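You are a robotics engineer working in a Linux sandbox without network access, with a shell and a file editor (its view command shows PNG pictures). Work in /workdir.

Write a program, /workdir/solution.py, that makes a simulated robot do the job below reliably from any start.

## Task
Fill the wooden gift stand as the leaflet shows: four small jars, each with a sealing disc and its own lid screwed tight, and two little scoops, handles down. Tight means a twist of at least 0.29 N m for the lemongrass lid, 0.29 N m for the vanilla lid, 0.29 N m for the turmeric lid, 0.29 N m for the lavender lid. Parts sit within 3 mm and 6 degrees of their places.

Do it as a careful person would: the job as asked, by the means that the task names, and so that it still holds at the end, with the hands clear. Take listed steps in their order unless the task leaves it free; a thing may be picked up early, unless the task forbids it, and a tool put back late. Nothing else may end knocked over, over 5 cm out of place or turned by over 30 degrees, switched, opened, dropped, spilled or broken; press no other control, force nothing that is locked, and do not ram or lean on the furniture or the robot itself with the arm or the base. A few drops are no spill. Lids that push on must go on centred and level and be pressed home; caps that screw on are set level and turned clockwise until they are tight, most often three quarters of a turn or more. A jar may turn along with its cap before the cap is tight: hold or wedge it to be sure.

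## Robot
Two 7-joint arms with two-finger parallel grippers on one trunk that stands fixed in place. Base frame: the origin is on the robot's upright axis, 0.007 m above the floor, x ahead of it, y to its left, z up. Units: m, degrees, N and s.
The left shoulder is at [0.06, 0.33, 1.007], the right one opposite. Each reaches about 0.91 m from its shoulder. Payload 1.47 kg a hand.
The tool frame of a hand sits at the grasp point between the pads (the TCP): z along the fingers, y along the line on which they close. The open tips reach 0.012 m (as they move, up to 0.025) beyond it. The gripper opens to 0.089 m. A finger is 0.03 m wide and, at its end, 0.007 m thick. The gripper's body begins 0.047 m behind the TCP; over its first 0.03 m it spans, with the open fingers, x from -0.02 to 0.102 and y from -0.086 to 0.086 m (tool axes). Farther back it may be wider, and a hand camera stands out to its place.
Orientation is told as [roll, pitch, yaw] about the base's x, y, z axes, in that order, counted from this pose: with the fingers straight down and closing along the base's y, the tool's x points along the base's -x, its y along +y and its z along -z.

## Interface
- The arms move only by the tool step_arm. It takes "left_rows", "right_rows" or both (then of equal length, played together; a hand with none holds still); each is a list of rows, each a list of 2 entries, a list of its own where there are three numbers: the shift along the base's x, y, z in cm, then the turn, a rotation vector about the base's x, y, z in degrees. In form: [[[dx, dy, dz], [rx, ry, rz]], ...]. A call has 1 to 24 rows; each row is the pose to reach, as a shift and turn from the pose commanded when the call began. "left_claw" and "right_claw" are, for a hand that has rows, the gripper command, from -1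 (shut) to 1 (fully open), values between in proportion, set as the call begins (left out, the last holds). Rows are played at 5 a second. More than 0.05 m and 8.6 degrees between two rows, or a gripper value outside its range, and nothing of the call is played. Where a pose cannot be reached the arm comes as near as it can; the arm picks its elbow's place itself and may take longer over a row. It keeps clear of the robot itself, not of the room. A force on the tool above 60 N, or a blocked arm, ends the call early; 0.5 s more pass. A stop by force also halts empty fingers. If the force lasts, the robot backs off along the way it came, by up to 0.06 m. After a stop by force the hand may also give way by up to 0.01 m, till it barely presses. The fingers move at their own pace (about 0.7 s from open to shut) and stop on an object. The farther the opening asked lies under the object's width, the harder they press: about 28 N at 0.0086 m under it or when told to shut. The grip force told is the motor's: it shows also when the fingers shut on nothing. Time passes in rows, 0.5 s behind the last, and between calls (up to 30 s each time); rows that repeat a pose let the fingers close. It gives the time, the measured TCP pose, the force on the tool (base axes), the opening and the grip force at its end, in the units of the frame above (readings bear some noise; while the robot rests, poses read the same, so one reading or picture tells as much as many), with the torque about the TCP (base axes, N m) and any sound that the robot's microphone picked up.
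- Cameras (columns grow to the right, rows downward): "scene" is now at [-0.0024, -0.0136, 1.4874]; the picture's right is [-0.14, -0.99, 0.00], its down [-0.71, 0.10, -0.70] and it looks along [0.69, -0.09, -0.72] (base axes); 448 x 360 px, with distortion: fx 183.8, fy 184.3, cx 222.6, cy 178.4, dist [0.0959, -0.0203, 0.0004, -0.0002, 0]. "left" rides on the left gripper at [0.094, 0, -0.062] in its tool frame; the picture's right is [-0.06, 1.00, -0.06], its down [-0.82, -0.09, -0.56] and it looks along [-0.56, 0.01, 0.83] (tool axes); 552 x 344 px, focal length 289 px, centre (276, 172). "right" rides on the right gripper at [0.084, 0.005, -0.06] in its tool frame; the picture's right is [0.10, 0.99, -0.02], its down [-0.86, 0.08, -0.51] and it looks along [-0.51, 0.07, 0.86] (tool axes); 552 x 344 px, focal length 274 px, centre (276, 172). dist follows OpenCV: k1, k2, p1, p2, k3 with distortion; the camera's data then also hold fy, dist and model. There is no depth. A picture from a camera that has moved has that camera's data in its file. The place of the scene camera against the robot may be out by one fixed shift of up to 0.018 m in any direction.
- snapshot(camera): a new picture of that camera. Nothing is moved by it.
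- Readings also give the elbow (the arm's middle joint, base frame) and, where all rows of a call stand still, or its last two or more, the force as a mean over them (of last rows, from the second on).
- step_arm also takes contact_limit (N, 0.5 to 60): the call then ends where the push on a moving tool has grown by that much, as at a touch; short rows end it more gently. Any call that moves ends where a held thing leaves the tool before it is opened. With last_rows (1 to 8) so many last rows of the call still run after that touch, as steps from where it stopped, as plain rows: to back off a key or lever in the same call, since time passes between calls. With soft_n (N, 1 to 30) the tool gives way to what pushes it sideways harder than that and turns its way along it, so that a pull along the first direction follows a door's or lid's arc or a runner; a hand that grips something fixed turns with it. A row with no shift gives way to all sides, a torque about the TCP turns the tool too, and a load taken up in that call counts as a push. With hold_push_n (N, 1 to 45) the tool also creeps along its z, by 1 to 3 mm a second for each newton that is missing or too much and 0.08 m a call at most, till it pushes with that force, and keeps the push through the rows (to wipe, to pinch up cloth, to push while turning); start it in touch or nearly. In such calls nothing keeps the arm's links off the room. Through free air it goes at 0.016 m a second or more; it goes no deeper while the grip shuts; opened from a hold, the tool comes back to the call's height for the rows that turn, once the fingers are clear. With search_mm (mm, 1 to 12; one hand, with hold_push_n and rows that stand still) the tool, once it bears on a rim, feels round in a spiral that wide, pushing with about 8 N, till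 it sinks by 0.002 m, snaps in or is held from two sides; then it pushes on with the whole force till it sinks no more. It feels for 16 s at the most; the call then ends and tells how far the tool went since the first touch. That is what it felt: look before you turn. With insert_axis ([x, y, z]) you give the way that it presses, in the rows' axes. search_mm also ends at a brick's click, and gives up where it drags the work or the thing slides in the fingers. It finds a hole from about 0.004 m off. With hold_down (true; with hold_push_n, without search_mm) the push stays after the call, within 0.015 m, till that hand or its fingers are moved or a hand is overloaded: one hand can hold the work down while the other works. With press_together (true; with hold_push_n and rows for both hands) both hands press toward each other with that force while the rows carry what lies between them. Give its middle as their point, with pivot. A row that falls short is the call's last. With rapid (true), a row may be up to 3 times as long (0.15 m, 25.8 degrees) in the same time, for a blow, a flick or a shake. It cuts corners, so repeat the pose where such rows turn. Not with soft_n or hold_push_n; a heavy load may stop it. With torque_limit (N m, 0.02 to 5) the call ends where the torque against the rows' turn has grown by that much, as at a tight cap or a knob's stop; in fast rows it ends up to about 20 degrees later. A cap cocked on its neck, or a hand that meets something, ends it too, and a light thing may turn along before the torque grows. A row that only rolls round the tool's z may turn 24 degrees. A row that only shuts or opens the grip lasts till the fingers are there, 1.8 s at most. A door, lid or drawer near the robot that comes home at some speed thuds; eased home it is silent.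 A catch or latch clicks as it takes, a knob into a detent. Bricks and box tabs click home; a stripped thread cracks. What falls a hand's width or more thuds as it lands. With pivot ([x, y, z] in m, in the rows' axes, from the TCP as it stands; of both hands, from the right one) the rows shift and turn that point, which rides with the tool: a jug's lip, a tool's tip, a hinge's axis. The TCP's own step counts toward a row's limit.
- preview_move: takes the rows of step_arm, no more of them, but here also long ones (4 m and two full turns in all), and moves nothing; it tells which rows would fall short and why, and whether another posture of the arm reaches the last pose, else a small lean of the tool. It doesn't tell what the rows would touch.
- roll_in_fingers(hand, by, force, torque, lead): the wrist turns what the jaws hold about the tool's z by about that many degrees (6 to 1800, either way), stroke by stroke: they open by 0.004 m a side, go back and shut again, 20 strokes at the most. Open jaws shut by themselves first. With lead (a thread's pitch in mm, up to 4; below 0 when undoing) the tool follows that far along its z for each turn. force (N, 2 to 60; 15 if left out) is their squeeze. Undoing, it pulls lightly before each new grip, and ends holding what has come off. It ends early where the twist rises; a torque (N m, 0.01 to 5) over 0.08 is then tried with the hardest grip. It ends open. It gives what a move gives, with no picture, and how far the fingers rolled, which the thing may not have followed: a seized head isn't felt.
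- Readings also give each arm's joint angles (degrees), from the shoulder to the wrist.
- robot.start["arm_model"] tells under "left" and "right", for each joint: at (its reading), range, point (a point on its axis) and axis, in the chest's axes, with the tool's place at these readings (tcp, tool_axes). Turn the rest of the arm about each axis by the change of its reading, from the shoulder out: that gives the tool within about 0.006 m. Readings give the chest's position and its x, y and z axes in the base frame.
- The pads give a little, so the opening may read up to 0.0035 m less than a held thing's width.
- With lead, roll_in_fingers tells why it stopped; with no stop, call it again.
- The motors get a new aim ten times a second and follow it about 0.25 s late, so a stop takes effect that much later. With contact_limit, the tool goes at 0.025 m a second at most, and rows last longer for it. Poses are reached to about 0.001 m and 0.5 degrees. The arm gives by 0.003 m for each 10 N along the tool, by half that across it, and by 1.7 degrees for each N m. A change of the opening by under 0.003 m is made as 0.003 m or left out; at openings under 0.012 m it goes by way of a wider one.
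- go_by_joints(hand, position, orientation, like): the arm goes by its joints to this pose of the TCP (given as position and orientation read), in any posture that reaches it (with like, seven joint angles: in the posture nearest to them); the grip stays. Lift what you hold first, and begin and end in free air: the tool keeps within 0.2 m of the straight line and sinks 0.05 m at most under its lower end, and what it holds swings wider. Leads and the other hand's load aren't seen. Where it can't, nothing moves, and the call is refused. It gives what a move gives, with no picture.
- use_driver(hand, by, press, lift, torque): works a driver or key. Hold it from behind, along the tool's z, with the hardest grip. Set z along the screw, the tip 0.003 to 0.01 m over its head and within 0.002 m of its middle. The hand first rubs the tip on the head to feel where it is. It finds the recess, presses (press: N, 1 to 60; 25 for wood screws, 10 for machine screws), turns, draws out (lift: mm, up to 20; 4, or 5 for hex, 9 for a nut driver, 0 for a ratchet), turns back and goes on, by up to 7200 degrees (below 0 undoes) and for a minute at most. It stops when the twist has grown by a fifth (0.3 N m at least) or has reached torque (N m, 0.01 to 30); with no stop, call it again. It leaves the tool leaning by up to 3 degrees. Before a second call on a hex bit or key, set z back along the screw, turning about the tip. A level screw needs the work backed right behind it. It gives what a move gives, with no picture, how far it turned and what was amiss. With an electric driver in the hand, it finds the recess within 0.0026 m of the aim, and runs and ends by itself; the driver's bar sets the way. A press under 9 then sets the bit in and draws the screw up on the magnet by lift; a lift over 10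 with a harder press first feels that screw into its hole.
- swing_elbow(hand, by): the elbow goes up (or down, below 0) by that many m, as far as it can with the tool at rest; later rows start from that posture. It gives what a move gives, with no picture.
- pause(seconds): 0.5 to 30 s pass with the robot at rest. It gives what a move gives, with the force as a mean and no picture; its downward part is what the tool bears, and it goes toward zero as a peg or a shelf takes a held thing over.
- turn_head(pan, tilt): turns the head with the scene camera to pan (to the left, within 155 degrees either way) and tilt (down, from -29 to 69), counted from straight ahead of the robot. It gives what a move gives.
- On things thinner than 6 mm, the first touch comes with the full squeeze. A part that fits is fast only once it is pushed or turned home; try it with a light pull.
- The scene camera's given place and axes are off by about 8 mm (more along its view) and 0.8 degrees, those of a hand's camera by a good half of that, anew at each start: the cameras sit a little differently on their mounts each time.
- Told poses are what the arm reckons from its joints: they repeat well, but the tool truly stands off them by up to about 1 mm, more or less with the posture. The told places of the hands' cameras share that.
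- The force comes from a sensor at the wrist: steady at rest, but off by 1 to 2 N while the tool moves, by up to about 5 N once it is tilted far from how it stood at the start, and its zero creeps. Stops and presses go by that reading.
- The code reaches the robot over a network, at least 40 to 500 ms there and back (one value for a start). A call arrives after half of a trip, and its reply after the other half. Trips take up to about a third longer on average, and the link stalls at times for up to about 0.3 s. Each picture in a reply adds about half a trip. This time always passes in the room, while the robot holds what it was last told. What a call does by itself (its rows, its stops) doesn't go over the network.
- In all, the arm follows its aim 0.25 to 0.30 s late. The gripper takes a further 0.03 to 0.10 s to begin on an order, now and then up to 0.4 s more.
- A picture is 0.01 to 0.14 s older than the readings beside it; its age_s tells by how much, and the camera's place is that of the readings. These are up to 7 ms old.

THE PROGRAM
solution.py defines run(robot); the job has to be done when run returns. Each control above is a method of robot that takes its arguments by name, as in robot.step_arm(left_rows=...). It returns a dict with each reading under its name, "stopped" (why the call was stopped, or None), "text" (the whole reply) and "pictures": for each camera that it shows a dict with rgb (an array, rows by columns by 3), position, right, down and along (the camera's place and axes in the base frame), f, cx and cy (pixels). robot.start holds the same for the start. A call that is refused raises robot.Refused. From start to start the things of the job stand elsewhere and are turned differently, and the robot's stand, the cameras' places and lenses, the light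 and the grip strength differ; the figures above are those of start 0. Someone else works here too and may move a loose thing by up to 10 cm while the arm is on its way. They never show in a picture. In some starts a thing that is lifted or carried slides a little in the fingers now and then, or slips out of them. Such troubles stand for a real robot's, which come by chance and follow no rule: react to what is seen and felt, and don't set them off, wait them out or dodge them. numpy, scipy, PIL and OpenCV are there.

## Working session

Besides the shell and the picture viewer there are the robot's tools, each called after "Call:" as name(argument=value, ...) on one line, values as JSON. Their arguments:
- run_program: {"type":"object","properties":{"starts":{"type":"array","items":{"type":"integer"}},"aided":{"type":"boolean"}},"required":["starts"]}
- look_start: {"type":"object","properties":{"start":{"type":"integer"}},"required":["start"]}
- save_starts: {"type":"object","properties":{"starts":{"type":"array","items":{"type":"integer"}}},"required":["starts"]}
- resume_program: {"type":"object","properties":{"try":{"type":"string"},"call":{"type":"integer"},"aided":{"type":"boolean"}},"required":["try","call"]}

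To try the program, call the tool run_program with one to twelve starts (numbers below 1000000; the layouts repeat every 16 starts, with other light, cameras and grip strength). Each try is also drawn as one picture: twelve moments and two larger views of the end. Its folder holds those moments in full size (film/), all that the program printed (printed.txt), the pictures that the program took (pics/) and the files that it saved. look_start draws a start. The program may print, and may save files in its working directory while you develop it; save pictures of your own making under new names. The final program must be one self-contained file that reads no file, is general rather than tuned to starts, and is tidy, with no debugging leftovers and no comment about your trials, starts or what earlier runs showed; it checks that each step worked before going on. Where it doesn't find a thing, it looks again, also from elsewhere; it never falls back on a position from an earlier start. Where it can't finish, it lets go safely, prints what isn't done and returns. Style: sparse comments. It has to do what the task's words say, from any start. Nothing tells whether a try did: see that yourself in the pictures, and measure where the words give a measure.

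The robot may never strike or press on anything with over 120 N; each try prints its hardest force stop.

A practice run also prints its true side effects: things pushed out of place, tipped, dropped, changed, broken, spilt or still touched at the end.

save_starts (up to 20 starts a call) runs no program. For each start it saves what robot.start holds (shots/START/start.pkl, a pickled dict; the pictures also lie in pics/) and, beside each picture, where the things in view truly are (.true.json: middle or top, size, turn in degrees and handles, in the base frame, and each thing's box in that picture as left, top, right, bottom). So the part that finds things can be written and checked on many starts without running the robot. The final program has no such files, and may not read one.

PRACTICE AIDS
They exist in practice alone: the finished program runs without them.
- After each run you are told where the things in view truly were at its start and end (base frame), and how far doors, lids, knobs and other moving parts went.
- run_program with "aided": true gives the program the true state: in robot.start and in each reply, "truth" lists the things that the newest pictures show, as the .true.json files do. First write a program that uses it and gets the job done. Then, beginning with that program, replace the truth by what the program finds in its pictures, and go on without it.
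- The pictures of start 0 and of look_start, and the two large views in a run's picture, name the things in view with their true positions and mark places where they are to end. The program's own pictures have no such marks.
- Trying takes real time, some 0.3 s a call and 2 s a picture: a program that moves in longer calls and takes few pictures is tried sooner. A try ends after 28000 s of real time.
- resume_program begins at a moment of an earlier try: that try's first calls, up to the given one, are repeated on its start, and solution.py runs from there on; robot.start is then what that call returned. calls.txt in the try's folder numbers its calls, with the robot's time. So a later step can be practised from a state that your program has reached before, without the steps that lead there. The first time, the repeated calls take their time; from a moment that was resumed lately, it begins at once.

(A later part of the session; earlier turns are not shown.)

```bash
cd /workdir && cat src/b_vision.py src/c_things.py
```

```text
class View:
    """A picture from a hand's camera."""

    def __init__(self, arm, picture):
        self.arm, self.tool = arm, arm.pose
        self.rgb = picture["rgb"].astype(np.float32)
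        self.told_place = np.array(picture["position"], float)
        self.told_axes = np.stack([picture["right"], picture["down"], picture["along"]], 1)
        self.focal, self.centre = picture["f"], np.array([picture["cx"], picture["cy"]])
        self.correct(arm.camera_fix)
        self.free = np.ones(self.rgb.shape[:2], np.uint8)
        for spans in finger_boxes(arm.opening):
            self.hide(self.tool[0] + np.array(list(product(*spans))) @ self.tool[1].T)

    def correct(self, fix):
        self.place = self.told_place + self.told_axes @ fix[:3]
        self.axes = self.told_axes @ turn(fix[3:])

    def hide(self, corners):
        outline = cv2.convexHull(np.round(self.project(corners)).astype(np.int32))
        self.free = self.free.copy()
        cv2.fillConvexPoly(self.free, outline, 0)
        cv2.polylines(self.free, [outline], True, 0, 7)

    def project(self, points):
        local = (points - self.place) @ self.axes
        pixels = self.centre + self.focal * local[..., :2] / np.maximum(local[..., 2:], 0.005)
        return np.clip(pixels, -5000, 5000)

    def pick(self, pixels, image):
        at = pixels.astype(np.float32)
        values = cv2.remap(image, at, None, cv2.INTER_LINEAR, borderMode=cv2.BORDER_REPLICATE)
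        return values, cv2.remap(self.free, at, None, cv2.INTER_NEAREST) > 0

    def sample(self, points):
        """Colours at a grid of points, and which of the points are in view."""
        return self.pick(self.project(points), self.rgb)

    def cross(self, edges):
        """Where short pieces of edge appear, and the way across each."""
        start, end = np.moveaxis(self.project(edges), -2, 0)
        across = (end - start)[..., ::-1] * [1, -1]
        return start, across / (np.linalg.norm(across, axis=-1, keepdims=True) + 1e-9)

    @cached_property
    def grain(self):
        return np.stack(edge_field(self.rgb), -1)

    def match(self, edges):
        """For many outlines at once, how well each piece runs along an edge of the picture."""
        at, across = self.cross(edges)
        grain, seen = self.pick(at, self.grain)
        x, y = across[..., 0], across[..., 1]
        return (grain[..., 0] * (y * y - x * x) + grain[..., 1] * 2 * x * y) * seen, seen

    def trace(self, edges, reach, lit):
        """The picture's edge next to each piece. With lit, only edges that are lighter on the left."""
        at, across = self.cross(edges)
        reach = max(reach * self.focal / np.linalg.norm(edges[:, 0].mean(0) - self.place), 1.2)
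        offsets = np.arange(-reach - 2, reach + 2.01, 0.125)
        colours, seen = self.pick(at[:, None] + across[:, None] * offsets[:, None], self.rgb)
        slope = gaussian_filter1d(8 * colours, 4, axis=1, order=1, mode="nearest")
        slope = gaussian_filter1d(slope, 0.7, axis=0)
        strength = np.linalg.norm(slope, axis=-1)
        crest = (strength >= np.roll(strength, 1, 1)) & (strength > np.roll(strength, -1, 1))
        merit = strength * crest * (abs(offsets) <= reach) * np.exp(-0.5 * (offsets / reach) ** 2)
        if lit:
            merit *= slope.sum(-1) > 0
        good = seen.all(1) & (merit.max(1) > 2)
        return good, (at + across * offsets[merit.argmax(1), None])[good], across[good]


def edge_field(rgb):
    """The doubled direction of the edge at each pixel, of length 1 where it is distinct."""
    log = cv2.GaussianBlur(np.log(rgb + 12), (0, 0), 0.8)
    a, b = np.gradient(log, axis=(0, 1))
    weight = 1 / ((a * a + b * b).sum(-1) + 0.04 ** 2)
    return (a * a - b * b).sum(-1) * weight, 2 * (a * b).sum(-1) * weight


def spokes(axis=UP, count=72):
    turns = np.linspace(0, 2 * np.pi, count, endpoint=False)
    return np.stack([np.cos(turns), np.sin(turns), 0 * turns], 1) @ align(UP, axis).T


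def polar(centre, radii, axis=UP):
    return centre + spokes(axis)[:, None] * np.asarray(radii)[None, :, None]


def colour_of(view, centre, inner, outer, axis=UP):
    colours, seen = view.sample(polar(centre, np.linspace(inner, outer, 6), axis))
    return np.median(colours[seen], 0) if seen.mean() > 0.3 else None


def tint(rgb):
    """Red against green, yellow against blue, and brightness."""
    red, green, blue = np.log(np.asarray(rgb) + 6.0)
    return np.array([red - green, (red + green) / 2 - blue, (red + green) / 2])


class Plan:
    """A view redrawn as from straight above on a level plane, a millimetre to the pixel."""

    def __init__(self, view, centre, half):
        steps = np.arange(-round(half * 1000), round(half * 1000) + 1) / 1000
        x, y = np.meshgrid(steps, steps, indexing="ij")
        self.points = centre + np.stack([x, y, 0 * x], -1)
        colours, seen = view.sample(self.points)
        self.seen = cv2.erode(seen.astype(np.float32), np.ones((3, 3)))
        self.edges = [self.seen * part for part in edge_field(colours)]

    def rings(self, radius, width=0.8):
        """For each pixel, how much of a circle of this radius about it runs along edges."""
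        steps = np.arange(-int(radius * 1000) - 4, int(radius * 1000) + 5)
        x, y = np.meshgrid(steps, steps, indexing="ij")
        band = np.exp(-0.5 * ((np.hypot(x, y) - radius * 1000) / width) ** 2)
        band /= band.sum()
        twice = 2 * np.arctan2(y, x)

        def spread(image, kernel):
            return cv2.filter2D(image, -1, kernel.astype(np.float32), borderType=cv2.BORDER_CONSTANT)

        score = spread(self.edges[0], band * np.cos(twice)) + spread(self.edges[1], band * np.sin(twice))
        return score / np.maximum(spread(self.seen, band), 0.7)

    def peaks(self, score, least, count=20, apart=15):
        score, found = score.copy(), []
        while len(found) < count and score.max() > least:
            i, j = np.unravel_index(score.argmax(), score.shape)
            found.append((float(score[i, j]), self.points[i, j]))
            cv2.circle(score, (int(j), int(i)), apart, 0, -1)
        return found


def circle(centre, radius, count=72):
    """Pieces of edge, each a point and a point just beyond it; the inside is on their left."""
    out = spokes(UP, count)
    return centre + np.stack([out * radius, out * radius + 0.001 * np.cross(UP, out)], 1)


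def line(a, b, count):
    points = np.linspace(a, b, count + 2)[1:-1]
    return np.stack([points, points + 0.001 * unit(b - a)], 1)


def fit(views, outline, slack, reach, lit=False):
    """Shifts a model until its edges lie on those in the views.

    outline(change) gives the edges; slack tells how far each entry of change may be out.
    Returns the change and the share of the edges that was found."""
    slack = np.array(slack, float)
    x = np.zeros(len(slack))

    def misses(x):
        edges = outline(x * slack)
        return np.concatenate([((view.project(edges[good, 0]) - found) * across).sum(1)
                               for view, (good, found, across) in zip(views, traces)])

    for within, spread in ((reach, 1.5), (max(reach * 0.6, 0.0012), 0.7), (0.0012, 0.4)):
        traces = [view.trace(outline(x * slack), within, lit) for view in views]
        if sum(good.sum() for good, _, _ in traces) < 16:
            return x * slack, 0.0
        x = least_squares(lambda x: np.r_[misses(x), 0.4 * x], x, loss="cauchy", f_scale=spread,
                          max_nfev=25).x
    return x * slack, float((abs(misses(x)) < 0.8).sum() / sum(len(good) for good, _, _ in traces))


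@dataclass(eq=False)
class Part:
    kind: Kind
    foot: np.ndarray
    axis: np.ndarray = field(default_factory=UP.copy)
    flavour: str = ""
    yaw: float = 0.0
    support: float = 0.0
    tint: np.ndarray = None
    pattern: np.ndarray = None

    def at(self, height):
        return self.foot + height * self.axis

    @property
    def top(self):
        return self.at(self.kind.height)

    def upright(self):
        return replace(self, foot=self.top - self.kind.height * UP, axis=UP)

    def outline(self):
        return np.concatenate([end + self.kind.radius * spokes(self.axis) for end in (self.foot, self.top)])

    def distance(self, points):
        d = points - self.foot
        along = d @ self.axis
        out = np.sqrt(np.maximum((d * d).sum(-1) - along ** 2, 0)) - self.kind.radius
        over = abs(along - self.kind.height / 2) - self.kind.height / 2
        return np.hypot(np.maximum(out, 0), np.maximum(over, 0)) + np.minimum(np.maximum(out, over), 0)

    def edges(self, count=72):
        """The circles that show from above; a scoop shows the slanted mouth of its bowl."""
        edges = np.concatenate([circle(z * UP, r, count) for z, r in self.kind.circles])
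        if self.kind is SCOOP:
            edges = (edges + SCOOP_SLANT * UP * (edges @ heading(self.yaw))[..., None])[:, ::-1]
        return self.foot + edges @ align(UP, self.axis).T


def refine(part, views, reach=0.003, height=0.006, lean=0.0):
    """The part fitted to its edges, with its height and lean free by about so much."""
    level = part.kind.circles[0][0]

    def changed(d):
        axis = turn([d[3], d[4], 0]) @ part.axis
        return replace(part, foot=part.at(level) + d[:3] - level * axis, axis=axis, yaw=part.yaw + d[5])

    views = [view for view in views if view.sample(part.edges())[1].mean() > 0.5]
    change, support = fit(views, lambda d: changed(d).edges(), (0.02, 0.02, height, lean, lean, 40), reach,
                          lit=part.kind is SCOOP)
    return replace(changed(change), support=support)


def search(part, views, span, rises=(0.0,), yaws=(0.0,)):
    """The part moved to where its edges show best, on a grid about its place."""
    steps = np.arange(-span, span + 1e-6, 0.001)
    shifts = np.array(list(product(steps, steps, rises)))
    found = []
    for yaw in part.yaw + np.array(yaws):
        matches = [view.match(replace(part, yaw=yaw).edges(32) + shifts[:, None, None]) for view in views]
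        score = sum(m.mean(1) for m, _ in matches) / np.maximum(sum(s.mean(1) for _, s in matches), 0.6 * len(views))
        found.append(replace(part, foot=part.foot + shifts[score.argmax()], yaw=yaw, support=score.max()))
    return max(found, key=lambda part: part.support)


def search_leaning(part, views, span, rises, leans):
    """The part fitted to its edges when it may lean any way by about one of these angles."""
    axes = [turn(lean * heading(yaw)) @ UP for lean in leans for yaw in np.arange(0, 360, 360 / (0.6 * lean + 1))]
    guesses = [search(replace(part, foot=part.top - part.kind.height * axis, axis=axis), views, span, rises)
               for axis in axes]
    fits = [refine(guess, views, 0.0015, lean=5) for guess in sorted(guesses, key=lambda p: -p.support)[:4]]
    return max(fits, key=lambda fit: fit.support + search(fit, views, 0).support)


def filling(view, jar, half=0.013):
    """The fine pattern of what is in a jar, redrawn as from straight above."""
    steps = PATTERN_STEP * np.arange(-round(half / PATTERN_STEP), round(half / PATTERN_STEP) + 1)
    grid = steps[:, None, None] * heading(jar.yaw) + steps[:, None] * heading(jar.yaw + 90)
    colours, seen = view.sample(jar.at(FILLING_HEIGHT) + grid @ align(UP, jar.axis).T)
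    grey = np.log(colours.sum(-1) + 20)
    return np.tanh((cv2.GaussianBlur(grey, (0, 0), 1.3) - cv2.GaussianBlur(grey, (0, 0), 5)) / 0.1) * seen


def find_pattern(view, jar, span):
    """The jar moved sideways to where its pattern shows in this view."""
    score = cv2.matchTemplate(filling(view, jar, 0.013 + span), jar.pattern, cv2.TM_CCOEFF_NORMED)
    x, y = PATTERN_STEP * (np.array(np.unravel_index(score.argmax(), score.shape)) - len(score) // 2)
    return replace(jar, foot=jar.foot + x * heading(jar.yaw) + y * heading(jar.yaw + 90), support=score.max())


def follow(load, view):
    """Where a held part is in the fingers, or None if it does not show there."""
    slides = np.arange(-0.024, 0.0161, 0.001)
    if load.kind is JAR:
        found = max((find_pattern(view, replace(load, foot=load.at(slide)), 0.008) for slide in slides),
                    key=lambda jar: jar.support)
        note("follow", found.support, np.round(1000 * (found.foot - load.foot), 1))  #DBG
        stayed = gap(found.foot, load.foot) < 0.0015 and abs(found.foot[2] - load.foot[2]) < 0.003
        return None if found.support < 0.38 else load if stayed else found
    if load.kind is DISC:
        slides = slides[abs(slides) < 0.006]
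    near = refine(search(load, [view], 0.001), [view], 0.0012, height=0.001)
    found = refine(search(load, [view], 0.008, slides), [view], 0.0012, height=0.003, lean=4 * (load.kind is not DISC))
    note("follow", near.support, np.round(1000 * (near.foot - load.foot), 1), found.support, np.round(1000 * (found.foot - load.foot), 1), round(angle(found.axis, load.axis), 1))  #DBG
    if max(near.support, found.support) < 0.3:
        return None
    return found if found.support > near.support + 0.1 else near


def examine(seat, views):
    """The part that is in or at a seat, upright or caught on its rim; None if there is none."""
    kind = seat.kind
    rough = search(seat, views, 0.004, np.arange(-0.002, kind.entry + 0.003, 0.002),
                   range(0, 360, 15) if kind is SCOOP else [0])
    part = refine(rough, views, 0.002)
    if kind is not SCOOP:
        lean = np.degrees(kind.entry / 2 / kind.radius)
        caught = [replace(seat, foot=seat.at(kind.entry / 2), axis=turn(lean * heading(yaw)) @ UP)
                  for yaw in range(0, 360, 45)]
        askew = max((search(guess, views, 0.006, (-0.002, 0, 0.002)) for guess in caught), key=lambda p: p.support)
        fitted = refine(askew, views, 0.002, lean=3)
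        note("examine", rough.support, part.support, askew.support, fitted.support, round(angle(fitted.axis, UP)))  #DBG
        if askew.support + fitted.support > rough.support + part.support + 0.15:
            part = fitted
    if kind is DISC:
        speckle = np.mean([abs(filling(view, Part(JAR, part.top - FILLING_HEIGHT * UP))).mean() for view in views])
        note("speckle", speckle)  #DBG
        if speckle > 0.15:
            return None
    return part if part.support > 0.45 else None


def shade(part, views, height, inner, outer):
    """The tint of a ring on a part, freed of each camera's cast."""
    colours = [(colour_of(view, part.at(height), inner, outer, part.axis), view) for view in views]
    tints = [tint(colour) - view.arm.cast for colour, view in colours if colour is not None]
    return np.median(tints, 0) if tints else np.full(3, np.nan)


def tint_of(part, views):
    return shade(part, views, *part.kind.coloured)


def looks_right(part):
    vivid = np.hypot(part.tint[0], part.tint[1] - 0.05)
    return {DISC: vivid < 0.5, LID: vivid > 0.25, SCOOP: part.tint[1] > 0.15}.get(part.kind, True)


def name_tints(tints, palette):
    """Pairs tints with the names of a palette, each name once: {index: name}."""
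    names = list(palette)
    costs = [[np.sum((TINT_WEIGHTS * (t - palette[name])) ** 2) for name in names] for t in tints]
    return {i: names[j] for i, j in zip(*linear_sum_assignment(np.reshape(costs, (len(tints), len(names)))))}


def spot(kind, views, centre, half):
    """Upright parts of a kind about centre, up to a board's height above it; the clearest first."""
    total, seen = 0, 0
    for view, (height, radius) in product(views, kind.circles):
        plan = Plan(view, centre + (height + 0.006) * UP, half)
        score = plan.rings(radius, 2.0 if kind is SCOOP else 1.0)
        total, seen = total + maximum_filter(score, 5) * plan.seen, seen + plan.seen
    score = total / np.maximum(seen, 0.6 * len(views) * len(kind.circles))
    found = []
    for _, place in plan.peaks(score, 0.3, 14, round(1000 * kind.radius)):
        rough = search(Part(kind, flat(place) + centre[2] * UP), views, 0.006,
                       np.linspace(0, BOARD_HEIGHT, 3), range(0, 360, 20) if kind is SCOOP else [0])
        part = refine(rough, views, 0.002, lean=8 if kind in (DISC, LID) else 0)
        part = replace(part, support=(part.support + rough.support) / 2, tint=tint_of(part, views))
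        part.dbg = (rough.support, part.tint[0], part.tint[1])  #DBG
        if part.support > kind.clear_enough and looks_right(part):
            found.append(part)
    found.sort(key=lambda part: -part.support)
    return [p for i, p in enumerate(found) if all(gap(p.foot, q.foot) > 1.6 * kind.radius for q in found[:i])]


@dataclass
class Stand:
    centre: np.ndarray
    yaw: float
    sites: dict = field(default_factory=dict)
    filled: set = field(default_factory=set)

    def at(self, x, y, z=0.0):
        return self.centre + x * heading(self.yaw) + y * heading(self.yaw + 90) + z * UP

    @property
    def table(self):
        return self.centre[2] - STAND_HEIGHT

    def seat(self, kind, site):
        """A part as it sits when it is home."""
        return Part(kind, self.at(*site, kind.seat))

    @contextmanager
    def emptied(self, site, wholly=True):
        """Leaves a site out of the picture while all that was in it is in a hand."""
        taken = {entry for entry in self.filled if wholly and entry[1] == site}
        self.filled -= taken
        try:
            yield
        finally:
            self.filled |= taken

    def holds(self, part, site):
        """Tells whether a part is home."""
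        miss = part.top - self.seat(part.kind, site).top
        return np.hypot(*miss[:2]) < 0.003 and miss[2] < part.kind.entry / 3

    def parts(self):
        return [self.seat(kind, site) for kind, site in self.filled]

    def distance(self, points):
        local = (points - self.at(0, 0, -STAND_HEIGHT)) @ turn(self.yaw * UP)
        out = abs(local) - [*STAND_HALF, STAND_HEIGHT]
        return np.linalg.norm(np.maximum(out, 0), axis=-1) + np.minimum(out.max(-1), 0)

    def marks(self):
        """The circles that show on it: place on the stand and radius."""
        marks = [((*site, 0), HOLE_RADIUS) for site in HOLES if (SCOOP, site) not in self.filled]
        for site in POCKETS:
            circles = [(-DOT_DEPTH, DOT_RADIUS), (0, POCKET_RADIUS)]
            for kind in (JAR, DISC, LID):
                if (kind, site) in self.filled:
                    circles = [(kind.seat + height, radius) for height, radius in kind.circles]
            marks += [((*site, height), radius) for height, radius in circles]
        return marks

    def edges(self):
        """The edges of the wood itself, on the stand's own axes."""
        corners = [np.r_[STAND_HALF * signs, 0] for signs in ((1, 1), (-1, 1), (-1, -1), (1, -1))]
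        sides = [line(corners[i - 1], corners[i], 30) for i in range(4)]
        return np.concatenate(sides + [circle(np.array(at), r, 40) for at, r in self.marks() if at[2] <= 0])


def spot_stand(view, stand, half, yaws, least=0.55):
    """The stand, slid and turned to where its round marks are in this view."""
    @lru_cache(maxsize=None)
    def rings(height, radius):
        plan = Plan(view, stand.centre + height * UP, half)
        return maximum_filter(plan.rings(radius, 1.0), 5) * plan.seen + 0.3 * (1 - plan.seen)

    marks, best = stand.marks(), None
    for yaw in yaws:
        turned = replace(stand, yaw=yaw)
        score = sum(np.roll(rings(at[2], radius), np.round(1000 * (stand.centre - turned.at(*at))[:2]).astype(int),
                            (0, 1)) for at, radius in marks) / len(marks)
        score = cv2.blur(score, (3, 3))
        if score.max() > least:
            shift = np.array(np.unravel_index(score.argmax(), score.shape)) / 1000 - half
            best, least = replace(turned, centre=stand.centre + flat(shift)), score.max()
    if len(yaws) > 1: note("spot_stand", least)  #DBG
    return best


def refine_stand(views, stand, reach):
    edges = stand.edges()
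    change, support = fit(views, lambda d: stand.centre + flat(d) + edges @ turn((stand.yaw + d[2]) * UP).T,
                          (0.01, 0.01, 5), reach)
    moved = replace(stand, centre=stand.centre + flat(change), yaw=stand.yaw + change[2])
    shown = np.mean([view.sample(moved.centre + edges @ turn(moved.yaw * UP).T)[1] for view in views])
    return moved, support / max(shown, 0.2)


def mark_pixels(view, stand, marks, reach):
    """Where the centres of the stand's round marks appear in a view."""
    found = []
    for mark, radius in marks:
        centre, ring = stand.at(*mark), circle(np.zeros(3), radius)
        (x, y, growth), support = fit([view], lambda d: centre + flat(d) + ring * (1 + d[2]),
                                      (0.02, 0.02, 0.1), reach)
        if support > 0.6 and abs(growth) < 0.04 + 10 * reach:
            found.append((view, mark, view.project(centre + [x, y, 0])))
    return found


def calibrate(views, stand):
    """Solves for the camera's true seat on its hand together with the pose of the empty stand."""
    scale = np.array([0.005] * 3 + [0.6] * 3 + [0.03] * 3 + [5.0])

    def apply(x):
        d = x * scale
        for view in views:
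            view.correct(d[:6])
        return replace(stand, centre=stand.centre + d[6:9], yaw=stand.yaw + d[9])

    def misses(x):
        moved = apply(x)
        return np.concatenate([view.project(moved.at(*mark)) - pixel for view, mark, pixel in found])

    dots = [mark for mark in stand.marks() if mark[1] == DOT_RADIUS]
    found = [m for view in views
             for m in mark_pixels(view, spot_stand(view, stand, 0.15, [stand.yaw]) or stand, dots, 0.004)]
    x = np.zeros(10)
    for _ in range(3):
        if len({id(view) for view, _, _ in found}) < 5:
            raise Trouble("the stand's marks were not seen well enough to set up the camera")
        x = least_squares(lambda x: np.r_[misses(x), 0.3 * x], x, loss="soft_l1", f_scale=0.4).x
        moved = apply(x)
        found = [m for view in views for m in mark_pixels(view, moved, stand.marks(), 0.002)]
    note("calib", len(found), np.round(x * scale, 4), np.median(abs(misses(x))))  #DBG
    if len(found) < 5 * len(views) or np.median(abs(misses(x))) > 0.45:
        raise Trouble("the views of the stand do not agree")
    return (x * scale)[:6], moved


@dataclass
class Leaflet:
    corner: np.ndarray
    yaw: float

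    def distance(self, points):
        x, y, z = ((points - self.corner) @ turn(self.yaw * UP)).T
        face = (z * LEAFLET_DEPTH - x * LEAFLET_HEIGHT) / np.hypot(LEAFLET_DEPTH, LEAFLET_HEIGHT)
        profile = np.max([face, x - LEAFLET_DEPTH - 0.01, z - LEAFLET_HEIGHT], 0)
        side = np.maximum(-y, y - LEAFLET_WIDTH)
        outside = np.hypot(np.maximum(profile, 0), np.maximum(side, 0))
        return outside + np.minimum(np.maximum(profile, side), 0) - 0.004


def spot_leaflet(views, near):
    """A white sheet on an easel, found by its lower and its right border."""
    slope, wide = np.array([LEAFLET_DEPTH, 0, LEAFLET_HEIGHT]), np.array([0, LEAFLET_WIDTH, 0])
    border = np.r_[np.linspace(0.03, 0.6, 10)[:, None] * wide, np.linspace(0.04, 0.9, 14)[:, None] * slope]
    inward = np.r_[[unit(slope)] * 10, [unit(wide)] * 14]
    whites = [np.log(cv2.GaussianBlur(view.rgb.min(-1), (0, 0), 1) + 10) for view in views]
    leaflet = Leaflet(near, 0.0)
    for step, count, yaws in ((0.005, 40, np.arange(-24, 25, 2)), (0.001, 12, np.arange(-3, 3.1, 0.5))):
        steps = step * np.arange(-count, count + 1)
        corners, best = leaflet.corner + np.array(list(product(steps, steps, [0]))), 0.0
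        for yaw in leaflet.yaw + yaws:
            score = 0
            for view, white in zip(views, whites):
                (inside, seen), (outside, also) = [
                    view.pick(view.project(corners[:, None] + (border + way * inward) @ turn(yaw * UP).T), white)
                    for way in (step / 2 + 0.002, -step / 2 - 0.002)]
                score += (np.tanh((inside - outside) / 0.4) * (seen & also)).mean(1) / len(views)
            if score.max() > best:
                leaflet, best = Leaflet(corners[score.argmax()], yaw), score.max()
    return leaflet if best > 0.42 else None
```

```bash
cd /workdir && cat src/d_room.py dev/hooks.py dev/c.sh dev/sum.py
```

```text
@dataclass(frozen=True)
class Grasp:
    """A way to take a round part, in whatever place it is."""
    arm: Arm
    yaw: float
    tilt: float
    setback: float = 0.0

    def on(self, part):
        corner, touch = part.kind.grasp
        p, R = grasp_pose(corner * UP - self.setback * heading(self.yaw), self.yaw, self.tilt,
                          2 * part.kind.radius, touch)
        lean = align(UP, part.axis)
        return part.foot + lean @ p, lean @ R

    def over(self, part):
        return raised(self.on(part), part.kind.height - part.kind.grasp[0] + 0.018)

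    def viewing(self, part):
        """The pose that shows the part from nearly straight above, past anything in the fingers."""
        R = attitude(self.yaw, self.tilt)
        sight = attitude(self.yaw, max(self.tilt - 24, 0))[:, 2]
        return part.top - 0.15 * sight - R @ self.arm.eye, R


@dataclass(frozen=True)
class Clasp:
    """A way to hold a jar's body from the side, with the pads' foremost corner under its lid."""
    arm: Arm
    yaw: float
    tilt: float

    def on(self, jar, back=0.0):
        R = attitude(self.yaw, self.tilt)
        corner = jar.at(0.021 + max(back - 0.03, 0) / 2) + (0.007 - back) * heading(self.yaw)
        return corner - R @ [0.015, 0, tip_reach(2 * JAR.radius)], R


@lru_cache(maxsize=None)
def hands_crowding(yaw, tilt, clasp_tilt):
    """How near a hand on a lid comes to one that clasps the jar with a yaw of zero."""
    jar = Part(CLOSED_JAR, np.zeros(3))
    poses = Grasp(None, yaw, tilt).on(jar), Clasp(None, 0, clasp_tilt).on(jar)
    hands = [hand_points(round(2000 * kind.radius)) for kind in (LID, JAR)]
    girth = hands[0][:, 3:] + hands[1][:, 3]
    apart = cdist(*[p + hand[:, :3] @ R.T for hand, (p, R) in zip(hands, poses)]) - girth
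    return crowding(apart.min())


class Body:
    """A forearm and hand in a pose, as points with the room that each needs."""

    def __init__(self, arm, pose, opening, laden=False):
        wrist, elbow, self.strain = arm.posture(pose)
        hand = hand_points(round(1000 * opening))
        self.points = np.r_[pose[0] + hand[:, :3] @ pose[1].T, np.linspace(wrist, elbow, 6)]
        self.girth = np.r_[hand[:, 3], [0.065] * 6]
        if laden and arm.load:
            load = arm.held(pose)
            rim = np.r_[load.kind.radius * spokes(load.axis, 24), np.zeros((1, 3))]
            self.points = np.r_[self.points, load.at(0.01) + rim, load.at(-SPARE_HEIGHT) + rim]
            self.girth = np.r_[self.girth, np.zeros(2 * len(rim))]

    def distance(self, points):
        return (cdist(points, self.points) - self.girth).min(1)


class Room:
    """What is known of the worktop, and how the hands get about above it."""

    def __init__(self, arms):
        self.arms, self.stand, self.leaflet = arms, None, None
        self.loose, self.tried = [], []

    def other(self, arm):
        return next(other for other in self.arms.values() if other is not arm)

    def clearance(self, arm, pose, opening, spare=None, laden=False, also=()):
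        """The least room about an arm; what stands at the point spare does not count."""
        body = Body(arm, pose, opening, laden)
        if not np.isfinite(body.strain):
            return -1.0
        points, girth = body.points, body.girth
        if not self.stand:
            return float((points[:, 2] - girth).min()) - WORKTOP_GUESS - 0.1
        ahead, _, height = (points - self.stand.at(0, 0, -STAND_HEIGHT)).T
        boards = height + np.where(girth > 0, -2, 1) * BOARD_HEIGHT
        things_behind = np.minimum(np.maximum(0.17 - ahead, height - 0.075), np.maximum(0.29 - ahead, height - 0.2))
        distances = [boards, things_behind, self.stand.distance(points) + 0.004]
        distances += [part.distance(points) for part in self.loose + self.stand.parts()
                      if gap(part.foot, pose[0]) < 0.4 and (spare is None or gap(part.foot, spare) > 0.012)]
        distances += [thing.distance(points) for thing in (self.leaflet, *also) if thing]
        return float((np.min(distances, 0) - girth).min())

    def cost(self, arm, pose, opening, spare=None):
        return arm.strain(pose) + crowding(self.clearance(arm, pose, opening, spare))

    def burden(self, grasp, part):
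        arm, opening = grasp.arm, part.kind.opening
        burden = ((grasp.yaw - arm.bearing_of(part.foot)) / 70) ** 2 + ((grasp.tilt - 20) / 20) ** 2
        for pose in (grasp.on(part), grasp.over(part), grasp.viewing(part)):
            if np.isfinite(burden):
                burden += self.cost(arm, pose, opening, part.foot)
        repeats = sum(old.arm is arm and abs(old.yaw - grasp.yaw) <= 10 for old in self.tried)
        return burden + 100 * grasp.setback + 3 * repeats

    def grasps(self, arm, part, tilt, setback=0.0):
        """The burden of each way to face a part."""
        yaws = 10 * (round(arm.bearing_of(part.foot) / 10) + np.arange(-11, 12))
        return {grasp: self.burden(grasp, part) for grasp in (Grasp(arm, yaw, tilt, setback) for yaw in yaws)}

    def plan(self, part, seat):
        """The grasps for taking a part and for putting it home."""
        best, least = None, np.inf
        for arm in sorted(self.arms.values(), key=lambda arm: gap(arm.shoulder, part.foot)):
            for tilt, setback in product(range(15, 51, 5), (0.0, 0.006) if part.kind is SCOOP else (0.0,)):
                takes, puts = self.grasps(arm, part, tilt, setback), self.grasps(arm, seat, tilt, setback)
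                if part.kind is LID:
                    puts = {g: puts[g] + sum(min(puts.get(replace(g, yaw=g.yaw - by), 5), 5) for by in (20, 40, 60))
                            for g in puts}
                take, put = min(takes, key=takes.get), min(puts, key=puts.get)
                if takes[take] + puts[put] < least:
                    best, least = (take, put), takes[take] + puts[put]
            if least < 8:
                break
        if not best:
            raise Trouble(f"no hand can get at the {part.kind}")
        self.tried += best
        note("plan", part.kind, part.flavour, best[0].arm.side, best[0].tilt, best[0].yaw, best[1].yaw, best[0].setback, round(least, 1), "clear", round(1000 * self.clearance(best[0].arm, best[0].on(part), part.kind.opening, part.foot), 1))  #DBG
        return best

    def plan_look(self, part):
        burdens = {}
        for arm, tilt in product(self.arms.values(), (20, 30, 40, 50)):
            burdens.update(self.grasps(arm, part, tilt))
        return min(burdens, key=burdens.get)

    def plan_twist(self, jar):
        """A grasp on the lid, how far to lift the jar by it, and the other hand's hold on the jar."""
        best, least = None, 80
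        for arm, other in permutations(self.arms.values()):
            grasps = {}
            for tilt in range(40, 61, 5):
                burdens = self.grasps(arm, jar, tilt)
                grasps.update({g: (burdens[g] + burdens.get(replace(g, yaw=g.yaw - TWIST_STROKE), np.inf)) / 4
                               for g in burdens})
            for lift, tilt, yaw in product((0.027, 0.035, 0.045, 0.06, 0.08), (60, 65, 70, 75), range(10, 151, 10)):
                clasp, lifted = Clasp(other, -other.outward * yaw, tilt), replace(jar, foot=jar.at(lift))
                burden = 120 * lift + sum(self.cost(other, clasp.on(lifted, back), CLASP_OPENING, jar.foot)
                                          for back in (0, 0.03, CLASP_APPROACH)) / 2
                for grasp in grasps:
                    cost, facing = burden + grasps[grasp], (grasp.yaw - clasp.yaw) % 360
                    if cost < least and abs(facing - TWIST_STROKE / 2 - 180) <= 60:
                        cost += max(hands_crowding(facing - by, grasp.tilt, tilt) for by in (0, TWIST_STROKE))
                        if cost < least:
                            best, least = (grasp, lift, clasp), cost
        if not best:
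            raise Trouble("there is no room for both hands at the jar")
        self.tried += [best[0]] * 2
        note("twistplan", best[0].arm.side, best[0].tilt, best[0].yaw, 1000 * best[1], best[2].tilt, best[2].yaw, round(least, 1))  #DBG
        return best

    def routes(self, arm, goal):
        start = arm.aim
        if not arm.load:
            yield [goal]
        for lift in (0.0, 0.015, 0.03, 0.05, 0.08, 0.12):
            height = max(start[0][2], goal[0][2]) + lift
            yield [raised(pose, height - pose[0][2]) for pose in (start, goal)] + [goal]
        middle = self.stand.centre if self.stand else goal[0]
        for lift, back in product((0.0, 0.04, 0.1), (0.08, 0.16)):
            height = max(start[0][2], goal[0][2], middle[2] + 0.12) + lift
            hub = flat(middle - back * heading(arm.bearing_of(middle))) + height * UP
            turning = [(hub, R) for R in (start[1], attitude(arm.bearing_of(hub), 15), goal[1])]
            for way in (turning[1:2], turning):
                yield [raised(start, lift), *way, raised(goal, lift), goal]

    def travel(self, arm, goal, opening=None):
        """Takes a hand to a pose by the first way that is clear."""
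        openings, other = {arm.opening, arm.opening if opening is None else opening}, self.other(arm)
        also = [] if other.resting else [Body(other, other.aim, other.opening, laden=True)]

        def room(pose):
            return min(self.clearance(arm, pose, width, laden=True, also=also) for width in openings)

        enough, best, most = min(0.012, room(arm.aim) - 0.001, room(goal) - 0.001), None, -0.5
        for route in self.routes(arm, goal):
            least = min(map(room, path(arm.aim, route, 0.01)))
            if least > most:
                best, most = route, least
            if least >= enough:
                break
        if most < enough: note("tight route", most, enough)  #DBG
        if not best or most < min(enough, 0.003):
            raise Trouble("there is no clear way for the hand")
        stopped = arm.move(*best, step=0.025 if arm.load else 0.04, opening=opening)
        if stopped:
            raise Trouble(f"the hand was stopped on its way: {stopped}")
        if np.linalg.norm(arm.pose[0] - goal[0]) > 0.004:
            arm.rebase()
            raise Trouble("the hand fell short of its goal")

    def park(self, arm):
        try:
            if not arm.resting:
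                self.travel(arm, arm.rest)
        except Trouble:
            arm.move(raised(arm.aim, 0.15), contact_limit=10)
            if arm.pose[0][2] < arm.rest[0][2] - 0.15:
                raise
        if not arm.resting or abs(arm.read("joint angles")[2]) > 20:
            arm.unwind()

    def look_at(self, arm, point, distance, yaw, tilt, spin=0.0):
        """A view of point from about this direction, or None if the arm cannot get there."""
        def pose(veer, lean, more):
            R = attitude(yaw + veer, lean, spin)
            return point - R @ (arm.eye + (distance + more) * arm.gaze), R

        costs = {(veer, lean, more): self.cost(arm, pose(veer, lean, more), FULL_OPENING)
                 + (veer / 20) ** 2 + ((lean - tilt) / 10) ** 2 + 20 * more
                 for veer, lean, more in product(range(-40, 41, 20), range(0, 61, 4), (0, 0.08))}
        choice = min(costs, key=costs.get)
        if not np.isfinite(costs[choice]):
            return None
        self.park(self.other(arm))
        self.travel(arm, pose(*choice))
        if not arm.load and arm.opening < 0.05:
            arm.grip(FULL_OPENING)
        return arm.look()


def crowding(room):
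    if room < 0.001:
        return np.inf
    return (max(0.010 - room, 0) / 0.002) ** 2 + (max(0.025 - room, 0) / 0.025) ** 2


# ---------------------------------------------------------------- development only
import pickle, time, traceback
np.set_printoptions(precision=4, suppress=True, linewidth=200)
_LOG = open('log.txt', 'w'); _CALLS = open('mycalls.txt', 'w'); _W = None; EXTRA = {}
def note(*a):
    s = ' '.join(f'{x:.4f}' if isinstance(x, (float, np.floating)) else str(x) for x in a)
    for f in (_LOG, _CALLS): f.write(f'[{_W.n if _W else 0}] {s}\n'); f.flush()
class _Wrap:
    def __init__(s, r):
        s.r = r; s.Refused = r.Refused; s.start = dict(r.start); s.truth = s.start.pop('truth', None) or []; s.n = 0; s.state = {k: v for k, v in s.start.items() if k != 'pictures'}; s.pics = []
        s.known = {}
        for t in s.truth: s.known[t['name']] = t
    def __getattr__(s, name):
        f = getattr(s.r, name)
        def g(**kw):
            o = f(**kw); s.n += 1
            t = o.pop('truth', None)
            if t:
                s.truth = t
                for x in t: s.known[x['name']] = x
            s.state.update({k: v for k, v in o.items() if k not in ('pictures', 'text')})
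            if name == 'snapshot':
                p = o['pictures'][kw['camera']]
                s.pics.append(dict(n=s.n, side=kw['camera'], state=dict(s.state), truth=s.truth, pic=dict(p, rgb=cv2.imencode('.png', p['rgb'])[1])))
                _CALLS.write(f'{s.n} snap {kw["camera"]} #{len(s.pics)-1}\n')
            elif name != 'preview_move':
                h = kw.get('hand') or ('left' if 'left_rows' in kw else 'right'); l = s.state
                near = min(s.truth, key=lambda x: np.linalg.norm(np.array(x['centre']) - l[h + '_position'] + [0, 0, .02]), default=None)
                tr = f"{near['name'][-10:]} {near['centre']} y{near['yaw']:.0f} t{near['tilt']}" if near and np.linalg.norm(np.array(near['centre']) - l[h + '_position']) < .08 else ''
                opts = {k: (len(v) if k.endswith('rows') else np.round(v, 3).tolist()) for k, v in kw.items() if k not in ('hand', 'pivot', 'insert_axis')}
                snd = [x for x in o['text'].split('\n') if not x.startswith(('left', 'right', 'chest', 'head', 'clock', 'stopped', 'stops so far', 'hardest press'))]
                _CALLS.write(f"{s.n} {l['clock']} {h[0]} {'' if name == 'step_arm' else name} {list(opts.values())} {l[h+'_position']} {l[h+'_orientation']} F{l[h+'_contact_force']} T{l[h+'_wrist_torque'][2]} w{l[h+'_grip_width']}/{l[h+'_gripper_force']} q{[round(q) for q in l[h+'_joint angles']]} {tr} {(o['stopped'] or '')[11:90]} {snd or ''}\n")
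                if snd: note('SOUND', snd)
                if o['stopped'] and 'as much as was asked' not in o['stopped']: note('STOP', o['stopped'][:110])
            _CALLS.flush()
            return o
        return g
def true_err(name, foot):
    name = str(name); name = 'jar' if name == 'closed jar' else name
    c = [x for x in (_W.truth if _W else []) if x['name'].endswith(name) and not x['name'].startswith(('glass', 'shea', 'flour'))]
    if not c: return ''
    x = min(c, key=lambda x: gap(x['centre'], foot))
    return f"ERR {np.round(1000*(np.array(foot)-[*x['centre'][:2], x['foot_top_z'][name=='stand']]),1)} t{x['tilt']} {x['name'].replace('small ','')[:4]}"
def true_yaws(foot):
    return ' '.join(f"{x['name'][-3:]}{x['yaw']:.0f}" for x in _W.truth if gap(x['centre'], foot) < .01 and x['name'][-3:] in ('jar', 'lid'))
KINDS = dict(JAR=JAR, DISC=DISC, LID=LID, CLOSED_JAR=CLOSED_JAR, SCOOP=SCOOP)
class _P(pickle.Pickler):
    def persistent_id(s, o):
        if o is _W: return '_W'
        if isinstance(o, Kind): return next(k for k, v in KINDS.items() if v is o)
        if isinstance(o, type) and globals().get(o.__name__) is o and o.__module__ == Kind.__module__: return o.__name__
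class _U(pickle.Unpickler):
    def persistent_load(s, k): return globals()[k]
def checkpoint(job, name):
    note('==', name)
    with open(f'ck_{_W.n}.pkl', 'wb') as f: _P(f).dump((job, EXTRA))
def restore(run, n):
    job, extra = _U(open(f'/workdir/runs/{run}/ck_{n}.pkl', 'rb')).load(); EXTRA.update(extra)
    _W.start = pickle.load(open(f'/workdir/runs/{run}/data.pkl', 'rb'))['start']; _W.n = n
    _W.state.update({k: v for k, v in job.arms['left'].readings.items() if k not in ('pictures', 'text')})
    return job
_run = run
def print(*a): note('PRINT', *a)
def run(robot):
    global _W
    _W = _Wrap(robot); t = time.time()
    try: (globals().get('dev_run') or _run)(_W)
    except Exception: note('CRASH', traceback.format_exc()); print('CRASH')
    finally:
        note('END real', round(time.time() - t), 'cpu', round(time.process_time()), 'pics', len(_W.pics))
        pickle.dump(dict(start={k: v for k, v in _W.start.items() if k != 'pictures'}, pics=_W.pics, known=_W.known, extra=globals().get('EXTRA')), open('data.pkl', 'wb'))
#!/bin/bash
# c.sh run first last : compact calls + notes
awk -v a=$2 -v b=$3 '{n=$1; gsub(/[\[\]]/,"",n); if (n+0>=a && n+0<=b) print}' /workdir/runs/$1/mycalls.txt | grep -v -E "SOUND|STOP| snap |${4:-XXXX}" | sed -E 's/^([0-9]+) [0-9.]+ /\1 /; s/ q\[[^]]*\]//; s/\[.(stops|hardest).*//; s/, / /g; s/\b0\.([0-9])/.\1/g; s/ +/ /g; s/\((left|right) hand\): the//; s/force on the tool changed.*/TOUCH/; s/held thing left.*/LEFT/' | cut -c1-165
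# sum.py runs... : one block for each run
import sys,re,pickle,numpy as np
for run in sys.argv[1:]:
    L=open(run+'/log.txt').read().split('\n'); row=''; bad=[]; kind=''
    for l in L:
        w=l.split()
        if len(w)<2: continue
        if w[1]=='plan': kind=w[2]; row+=' '+kind[0].upper()
        if w[1]=='twistplan': kind='closed'; row+=' T'
        if w[1]=='lower' and float(w[2])>0: row+='o'
        if w[1]=='swirled': row+=w[-2][1:]
        if w[1]=='rubbed': row+='r'
        if w[1]=='STOP': row+='!' if 'left the tool' in l else 'q' if 'torque' in l else '#'
        if w[1] in('TROUBLE','CRASH','SOUND','tight','COUNT','DROP') or w[1]=='STOP' and 'left the tool' not in l and 'torque' not in l: bad.append(l[:130])
        if w[1]=='PRINT' and w[2] in('Not','The'): row+=' | '+' '.join(w[2:])[:80]
    print('##',run[5:],row); [print('   ',b) for b in bad[:8]]
```

```bash
cd /workdir && python3 dev/sum.py runs/023_*; dev/c.sh 023_start16 148 198
```

```text
## 023_start16  J J J J D D! D D D D D D D D! D D S S | Not done: turmeric disc, lemongrass disc, lavender disc, vanilla disc, turmeric 
    [161] TROUBLE turmeric disc the disc is not in the fingers as it should be
    [194] TROUBLE turmeric disc the disc is not in the fingers as it should be
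    [226] TROUBLE turmeric disc the disc is not in the fingers as it should be
    [258] TROUBLE lemongrass disc the disc is not in the fingers as it should be
    [290] TROUBLE lemongrass disc the disc is not in the fingers as it should be
    [322] TROUBLE lemongrass disc the disc is not in the fingers as it should be
    [354] TROUBLE lavender disc the disc is not in the fingers as it should be
    [386] TROUBLE lavender disc the disc is not in the fingers as it should be
## 023_start18  J J J J D1 D2 D0 D!1 L L Loo L T T T T S S | The stand is filled.
## 023_start19  J J J J D2 D!!8 D7 D11 L Lo Lo L T T T T S S | The stand is filled.
## 023_start20  J J J J D0 D6 D8 D0 L L Lo L T T T T S S | The stand is filled.
## 023_start21  J J J J J D7 D12 D10r D1 L L L L T T T T So S | The stand is filled.
    [128] TROUBLE vanilla jar the jar does not lie still
## 023_start23  J J J J D!!1 D!2 D1 D1 L L L L T T T T T S S | The stand is filled.
    [451] TROUBLE tightening the turmeric lid the jar did not come up with its lid
## 023_start24  J J J J D!4 D!2 D!!!1 D!!!5 L Lo L L T T T T S S | The stand is filled.
    [55] COUNT scoop 3 2
    [349] TROUBLE lemongrass lid the stand has moved
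## 023_start26  J J J J D!7 D!!!!!0 D!2 D4 L L Loo L To T T T S S | The stand is filled.
## 023_start27  J J J J D1 D3 D0 D0 L L L L T T T To S S | The stand is filled.
## 023_start28  J J J J D6 D!7 D!!3 D1 L Lo L L Lo T T T T Sooo S | The stand is filled.
    [414] TROUBLE vanilla lid the stand does not stay in place
## 023_start29  J J J J D6 D!0 D6 D0 L L L L L T T T T S S | The stand is filled.
    [345] TROUBLE lavender lid the lid is no longer where it was
## 023_start30  J J J J D0 D!1 D!10 D11 L Lo L Lo T T T T S S | The stand is filled.
149 r [3] [.5305 -.2825 .9533] [.0 15.2 -150.3] F[-.2 -.2 .5] T0.01 w0.0601/.1 aling disc [.529 -.284 .905] y-179 t0 
[150] take disc 1.0000 1.0000 .0000 ERR [-.5 -.1 .2] t0 seal
151 r [2] [.5304 -.2826 .953] [.0 15.2 -150.4] F[.0 -.2 .3] T0.01 w0.0601/.1 aling disc [.529 -.284 .905] y-179 t0 
152 r [4 6] [.5306 -.283 .9284] [.0 15.2 -150.4] F[.2 .0 .5] T0.01 w0.0601/.0 aling disc [.529 -.284 .905] y-179 t0 
153 r [2 .191] [.5307 -.283 .9285] [.0 15.2 -149.9] F[.2 -.1 .6] T0.02 w0.0528/.0 aling disc [.529 -.284 .905] y-179 t0 
154 r [2 .101] [.5307 -.2831 .9289] [.0 15.2 -149.9] F[.2 -.1 1.5] T0.0 w0.0495/2.4 aling disc [.529 -.284 .905] y-179 t0 
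155 r [4] [.5307 -.2831 .9288] [.0 15.2 -149.9] F[.5 -.2 1.6] T0.02 w0.0495/1.8 aling disc [.529 -.284 .905] y-179 t0 
156 r [7] [.5302 -.2829 .9537] [.0 15.2 -149.9] F[.4 .0 -.1] T0.01 w0.0492/1.1 aling disc [.529 -.284 .93] y-179 t0 
[157] follow .0000 [0. 0. 0.] .0000 [ 0. 0. -1.] .0000
158 r [6] [.5304 -.2831 .9586] [.0 15.2 -149.9] F[.2 .1 .0] T0.0 w0.0492/1.0 aling disc [.528 -.284 .934] y-179 t0 
159 r [3 24] [.531 -.2829 .9275] [.0 15.2 -149.9] F[.3 -.1 .3] T0.01 w0.0492/1.2 aling disc [.529 -.284 .906] y-178 t0 row 18  TOUCH
160 r [2 .348] [.5312 -.2829 .9276] [.0 15.2 -149.9] F[.3 -.3 .2] T0.01 w0.0604/.0 aling disc [.529 -.284 .905] y-178 t0 
161 r [5] [.5307 -.2829 .9521] [.0 15.2 -149.9] F[.1 .1 .3] T0.0 w0.0604/.1 aling disc [.529 -.284 .905] y-178 t0 
[161] TROUBLE turmeric disc the disc is not in the fingers as it should be
[161] PRINT turmeric disc: the disc is not in the fingers as it should be
[161] == turmeric disc
162 r [10] [.3597 -.4097 1.2174] [.0 4.8 179.7] F[.0 -.1 .0] T0.0 w0.0604/.1 
163 r [10] [.4705 -.1075 1.1462] [-.1 28.1 -180.0] F[.3 .0 1.0] T0.0 w0.0604/.1 
[164] spot_stand .7676
[164] refound 1.0000 ERR [ .5 -.9 -.8] t0 gift
165 r [9] [.4633 -.4167 1.1195] [.0 35.8 179.9] F[.3 .3 .9] T-.02 w0.0604/.1 
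167 r [4] [.5415 -.3761 1.1284] [-.1 27.9 179.8] F[.1 -.1 .5] T0.01 w0.0604/.0 
169 r [3] [.4814 -.3267 1.1285] [-.1 28.0 179.8] F[.3 -.3 .3] T0.02 w0.0604/.0 
[170] survey disc .9850 ERR [ .3 -.5 -.5] t0 seal
[170] survey disc .9833 ERR [ .2 -1. -.6] t0 seal
[170] survey disc .9731 ERR [ .2 -.3 -.2] t0 seal
[170] survey disc .9595 ERR [ .1 -.2 -1.1] t0 seal
[170] survey lid vanilla .9819 ERR [ .3 -.1 -.6] t0 vani
[170] survey lid turmeric .9715 ERR [ .4 -1.2 -.4] t0 turm
[170] survey lid lemongrass .9466 ERR [ 0. -.3 -1.1] t0 lemo
[170] survey lid lavender .9301 ERR [ .6 -.3 -1.6] t0 lave
171 r [6] [.3596 -.4099 1.2173] [-.2 5.2 179.8] F[.3 -.1 .0] T0.01 w0.0604/.0 
172 l [8] [.5023 .2089 1.1201] [-.1 35.9 -179.9] F[.1 .1 -.7] T0.01 w0.0673/.0 
174 l [4] [.5803 .1694 1.1239] [-.1 28.2 179.9] F[.1 -.2 -.5] T0.03 w0.0673/.0 
176 l [3] [.5201 .1189 1.1238] [-.1 28.3 179.9] F[-.1 .0 -.7] T0.01 w0.0673/.0 
[177] survey scoop .9569 ERR [ .4 .1 -.3] t0 litt
[177] survey scoop .8833 ERR [-.4 -.5 -1.4] t0 litt
[177] plan disc right 40 -30 0 .0000 3.9000 clear 8.5000
178 l [10] [.3594 .4106 1.2166] [.1 5.1 -179.9] F[-.1 -.1 -.2] T0.01 w0.0673/.0 
179 r [10 .348] [.4655 -.2547 .9512] [.3 40.0 150.3] F[-.3 -.4 1.0] T0.05 w0.0604/.0 
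181 r [3] [.5262 -.2828 .9536] [-.5 40.0 149.6] F[.0 -.4 .9] T0.03 w0.0604/.1 aling disc [.529 -.284 .905] y-178 t0 
[182] take disc 1.0000 .8472 .0000 ERR [ .1 -.5 .2] t0 seal
183 r [2] [.5261 -.2827 .9545] [-.5 40.1 149.6] F[-.2 -.4 .5] T0.03 w0.0604/.0 aling disc [.529 -.284 .905] y-178 t0 
184 r [4 6] [.5257 -.2823 .9295] [.1 40.2 150.0] F[-.2 -.2 .8] T0.02 w0.0604/.1 aling disc [.529 -.284 .905] y-178 t0 
185 r [2 .191] [.5258 -.2825 .9296] [.4 39.8 150.2] F[-.2 -.6 .9] T0.06 w0.0531/.0 aling disc [.529 -.284 .905] y-178 t0 
186 r [2 .101] [.5266 -.2818 .93] [.2 40.2 150.0] F[.2 -.1 1.4] T0.02 w0.0495/2.0 aling disc [.529 -.283 .905] y-179 t0 row 2  LEFT
187 r [3 .101] [.5252 -.2828 .9299] [.1 40.2 149.9] F[.7 -.5 2.1] T0.0 w0.0495/2.4 aling disc [.528 -.284 .905] y-179 t0 
188 r [4] [.5252 -.2828 .9298] [.2 40.2 150.0] F[.8 -.8 2.3] T0.0 w0.0495/2.8 aling disc [.528 -.284 .905] y-179 t0 
189 r [7] [.5257 -.283 .9552] [.2 40.2 150.0] F[-.1 -.4 .7] T0.03 w0.0488/.3 aling disc [.528 -.284 .93] y-179 t0 
[190] follow .0000 [-1. 1. 0.] .0000 [-2. 1. -5.] .0000
191 r [6] [.5256 -.2824 .96] [.2 40.2 150.0] F[-.1 -.1 .7] T0.0 w0.0488/.5 aling disc [.528 -.283 .935] y-179 t0 
192 r [3 24] [.5257 -.2816 .931] [.0 40.2 150.0] F[.6 -1.0 1.2] T0.04 w0.0485/.0 aling disc [.528 -.282 .907] y-178 t1 row 18  TOUCH
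193 r [2 .348] [.5259 -.2825 .9294] [.2 40.1 150.0] F[-.1 -.4 .6] T0.03 w0.0601/.1 aling disc [.527 -.282 .905] y180 t0 
194 r [5] [.5255 -.2821 .9542] [.2 40.1 150.0] F[.2 -.3 .9] T0.01 w0.0601/.1 aling disc [.527 -.282 .905] y180 t0 
[194] TROUBLE turmeric disc the disc is not in the fingers as it should be
[194] PRINT turmeric disc: the disc is not in the fingers as it should be
[194] == turmeric disc
195 r [10] [.3596 -.4095 1.2157] [-.3 5.0 179.8] F[.2 -.2 -.1] T-.01 w0.0601/.2 
196 r [10] [.4714 -.1091 1.1452] [-.5 27.7 179.9] F[.0 .0 .7] T-.01 w0.0601/.1 
[197] spot_stand .7624
[197] refound 1.0000 ERR [ .3 -.5 -.8] t0 gift
198 r [9] [.4631 -.4173 1.1189] [-.1 36.1 -179.7] F[.3 .2 .7] T-.02 w0.0601/.0 
```

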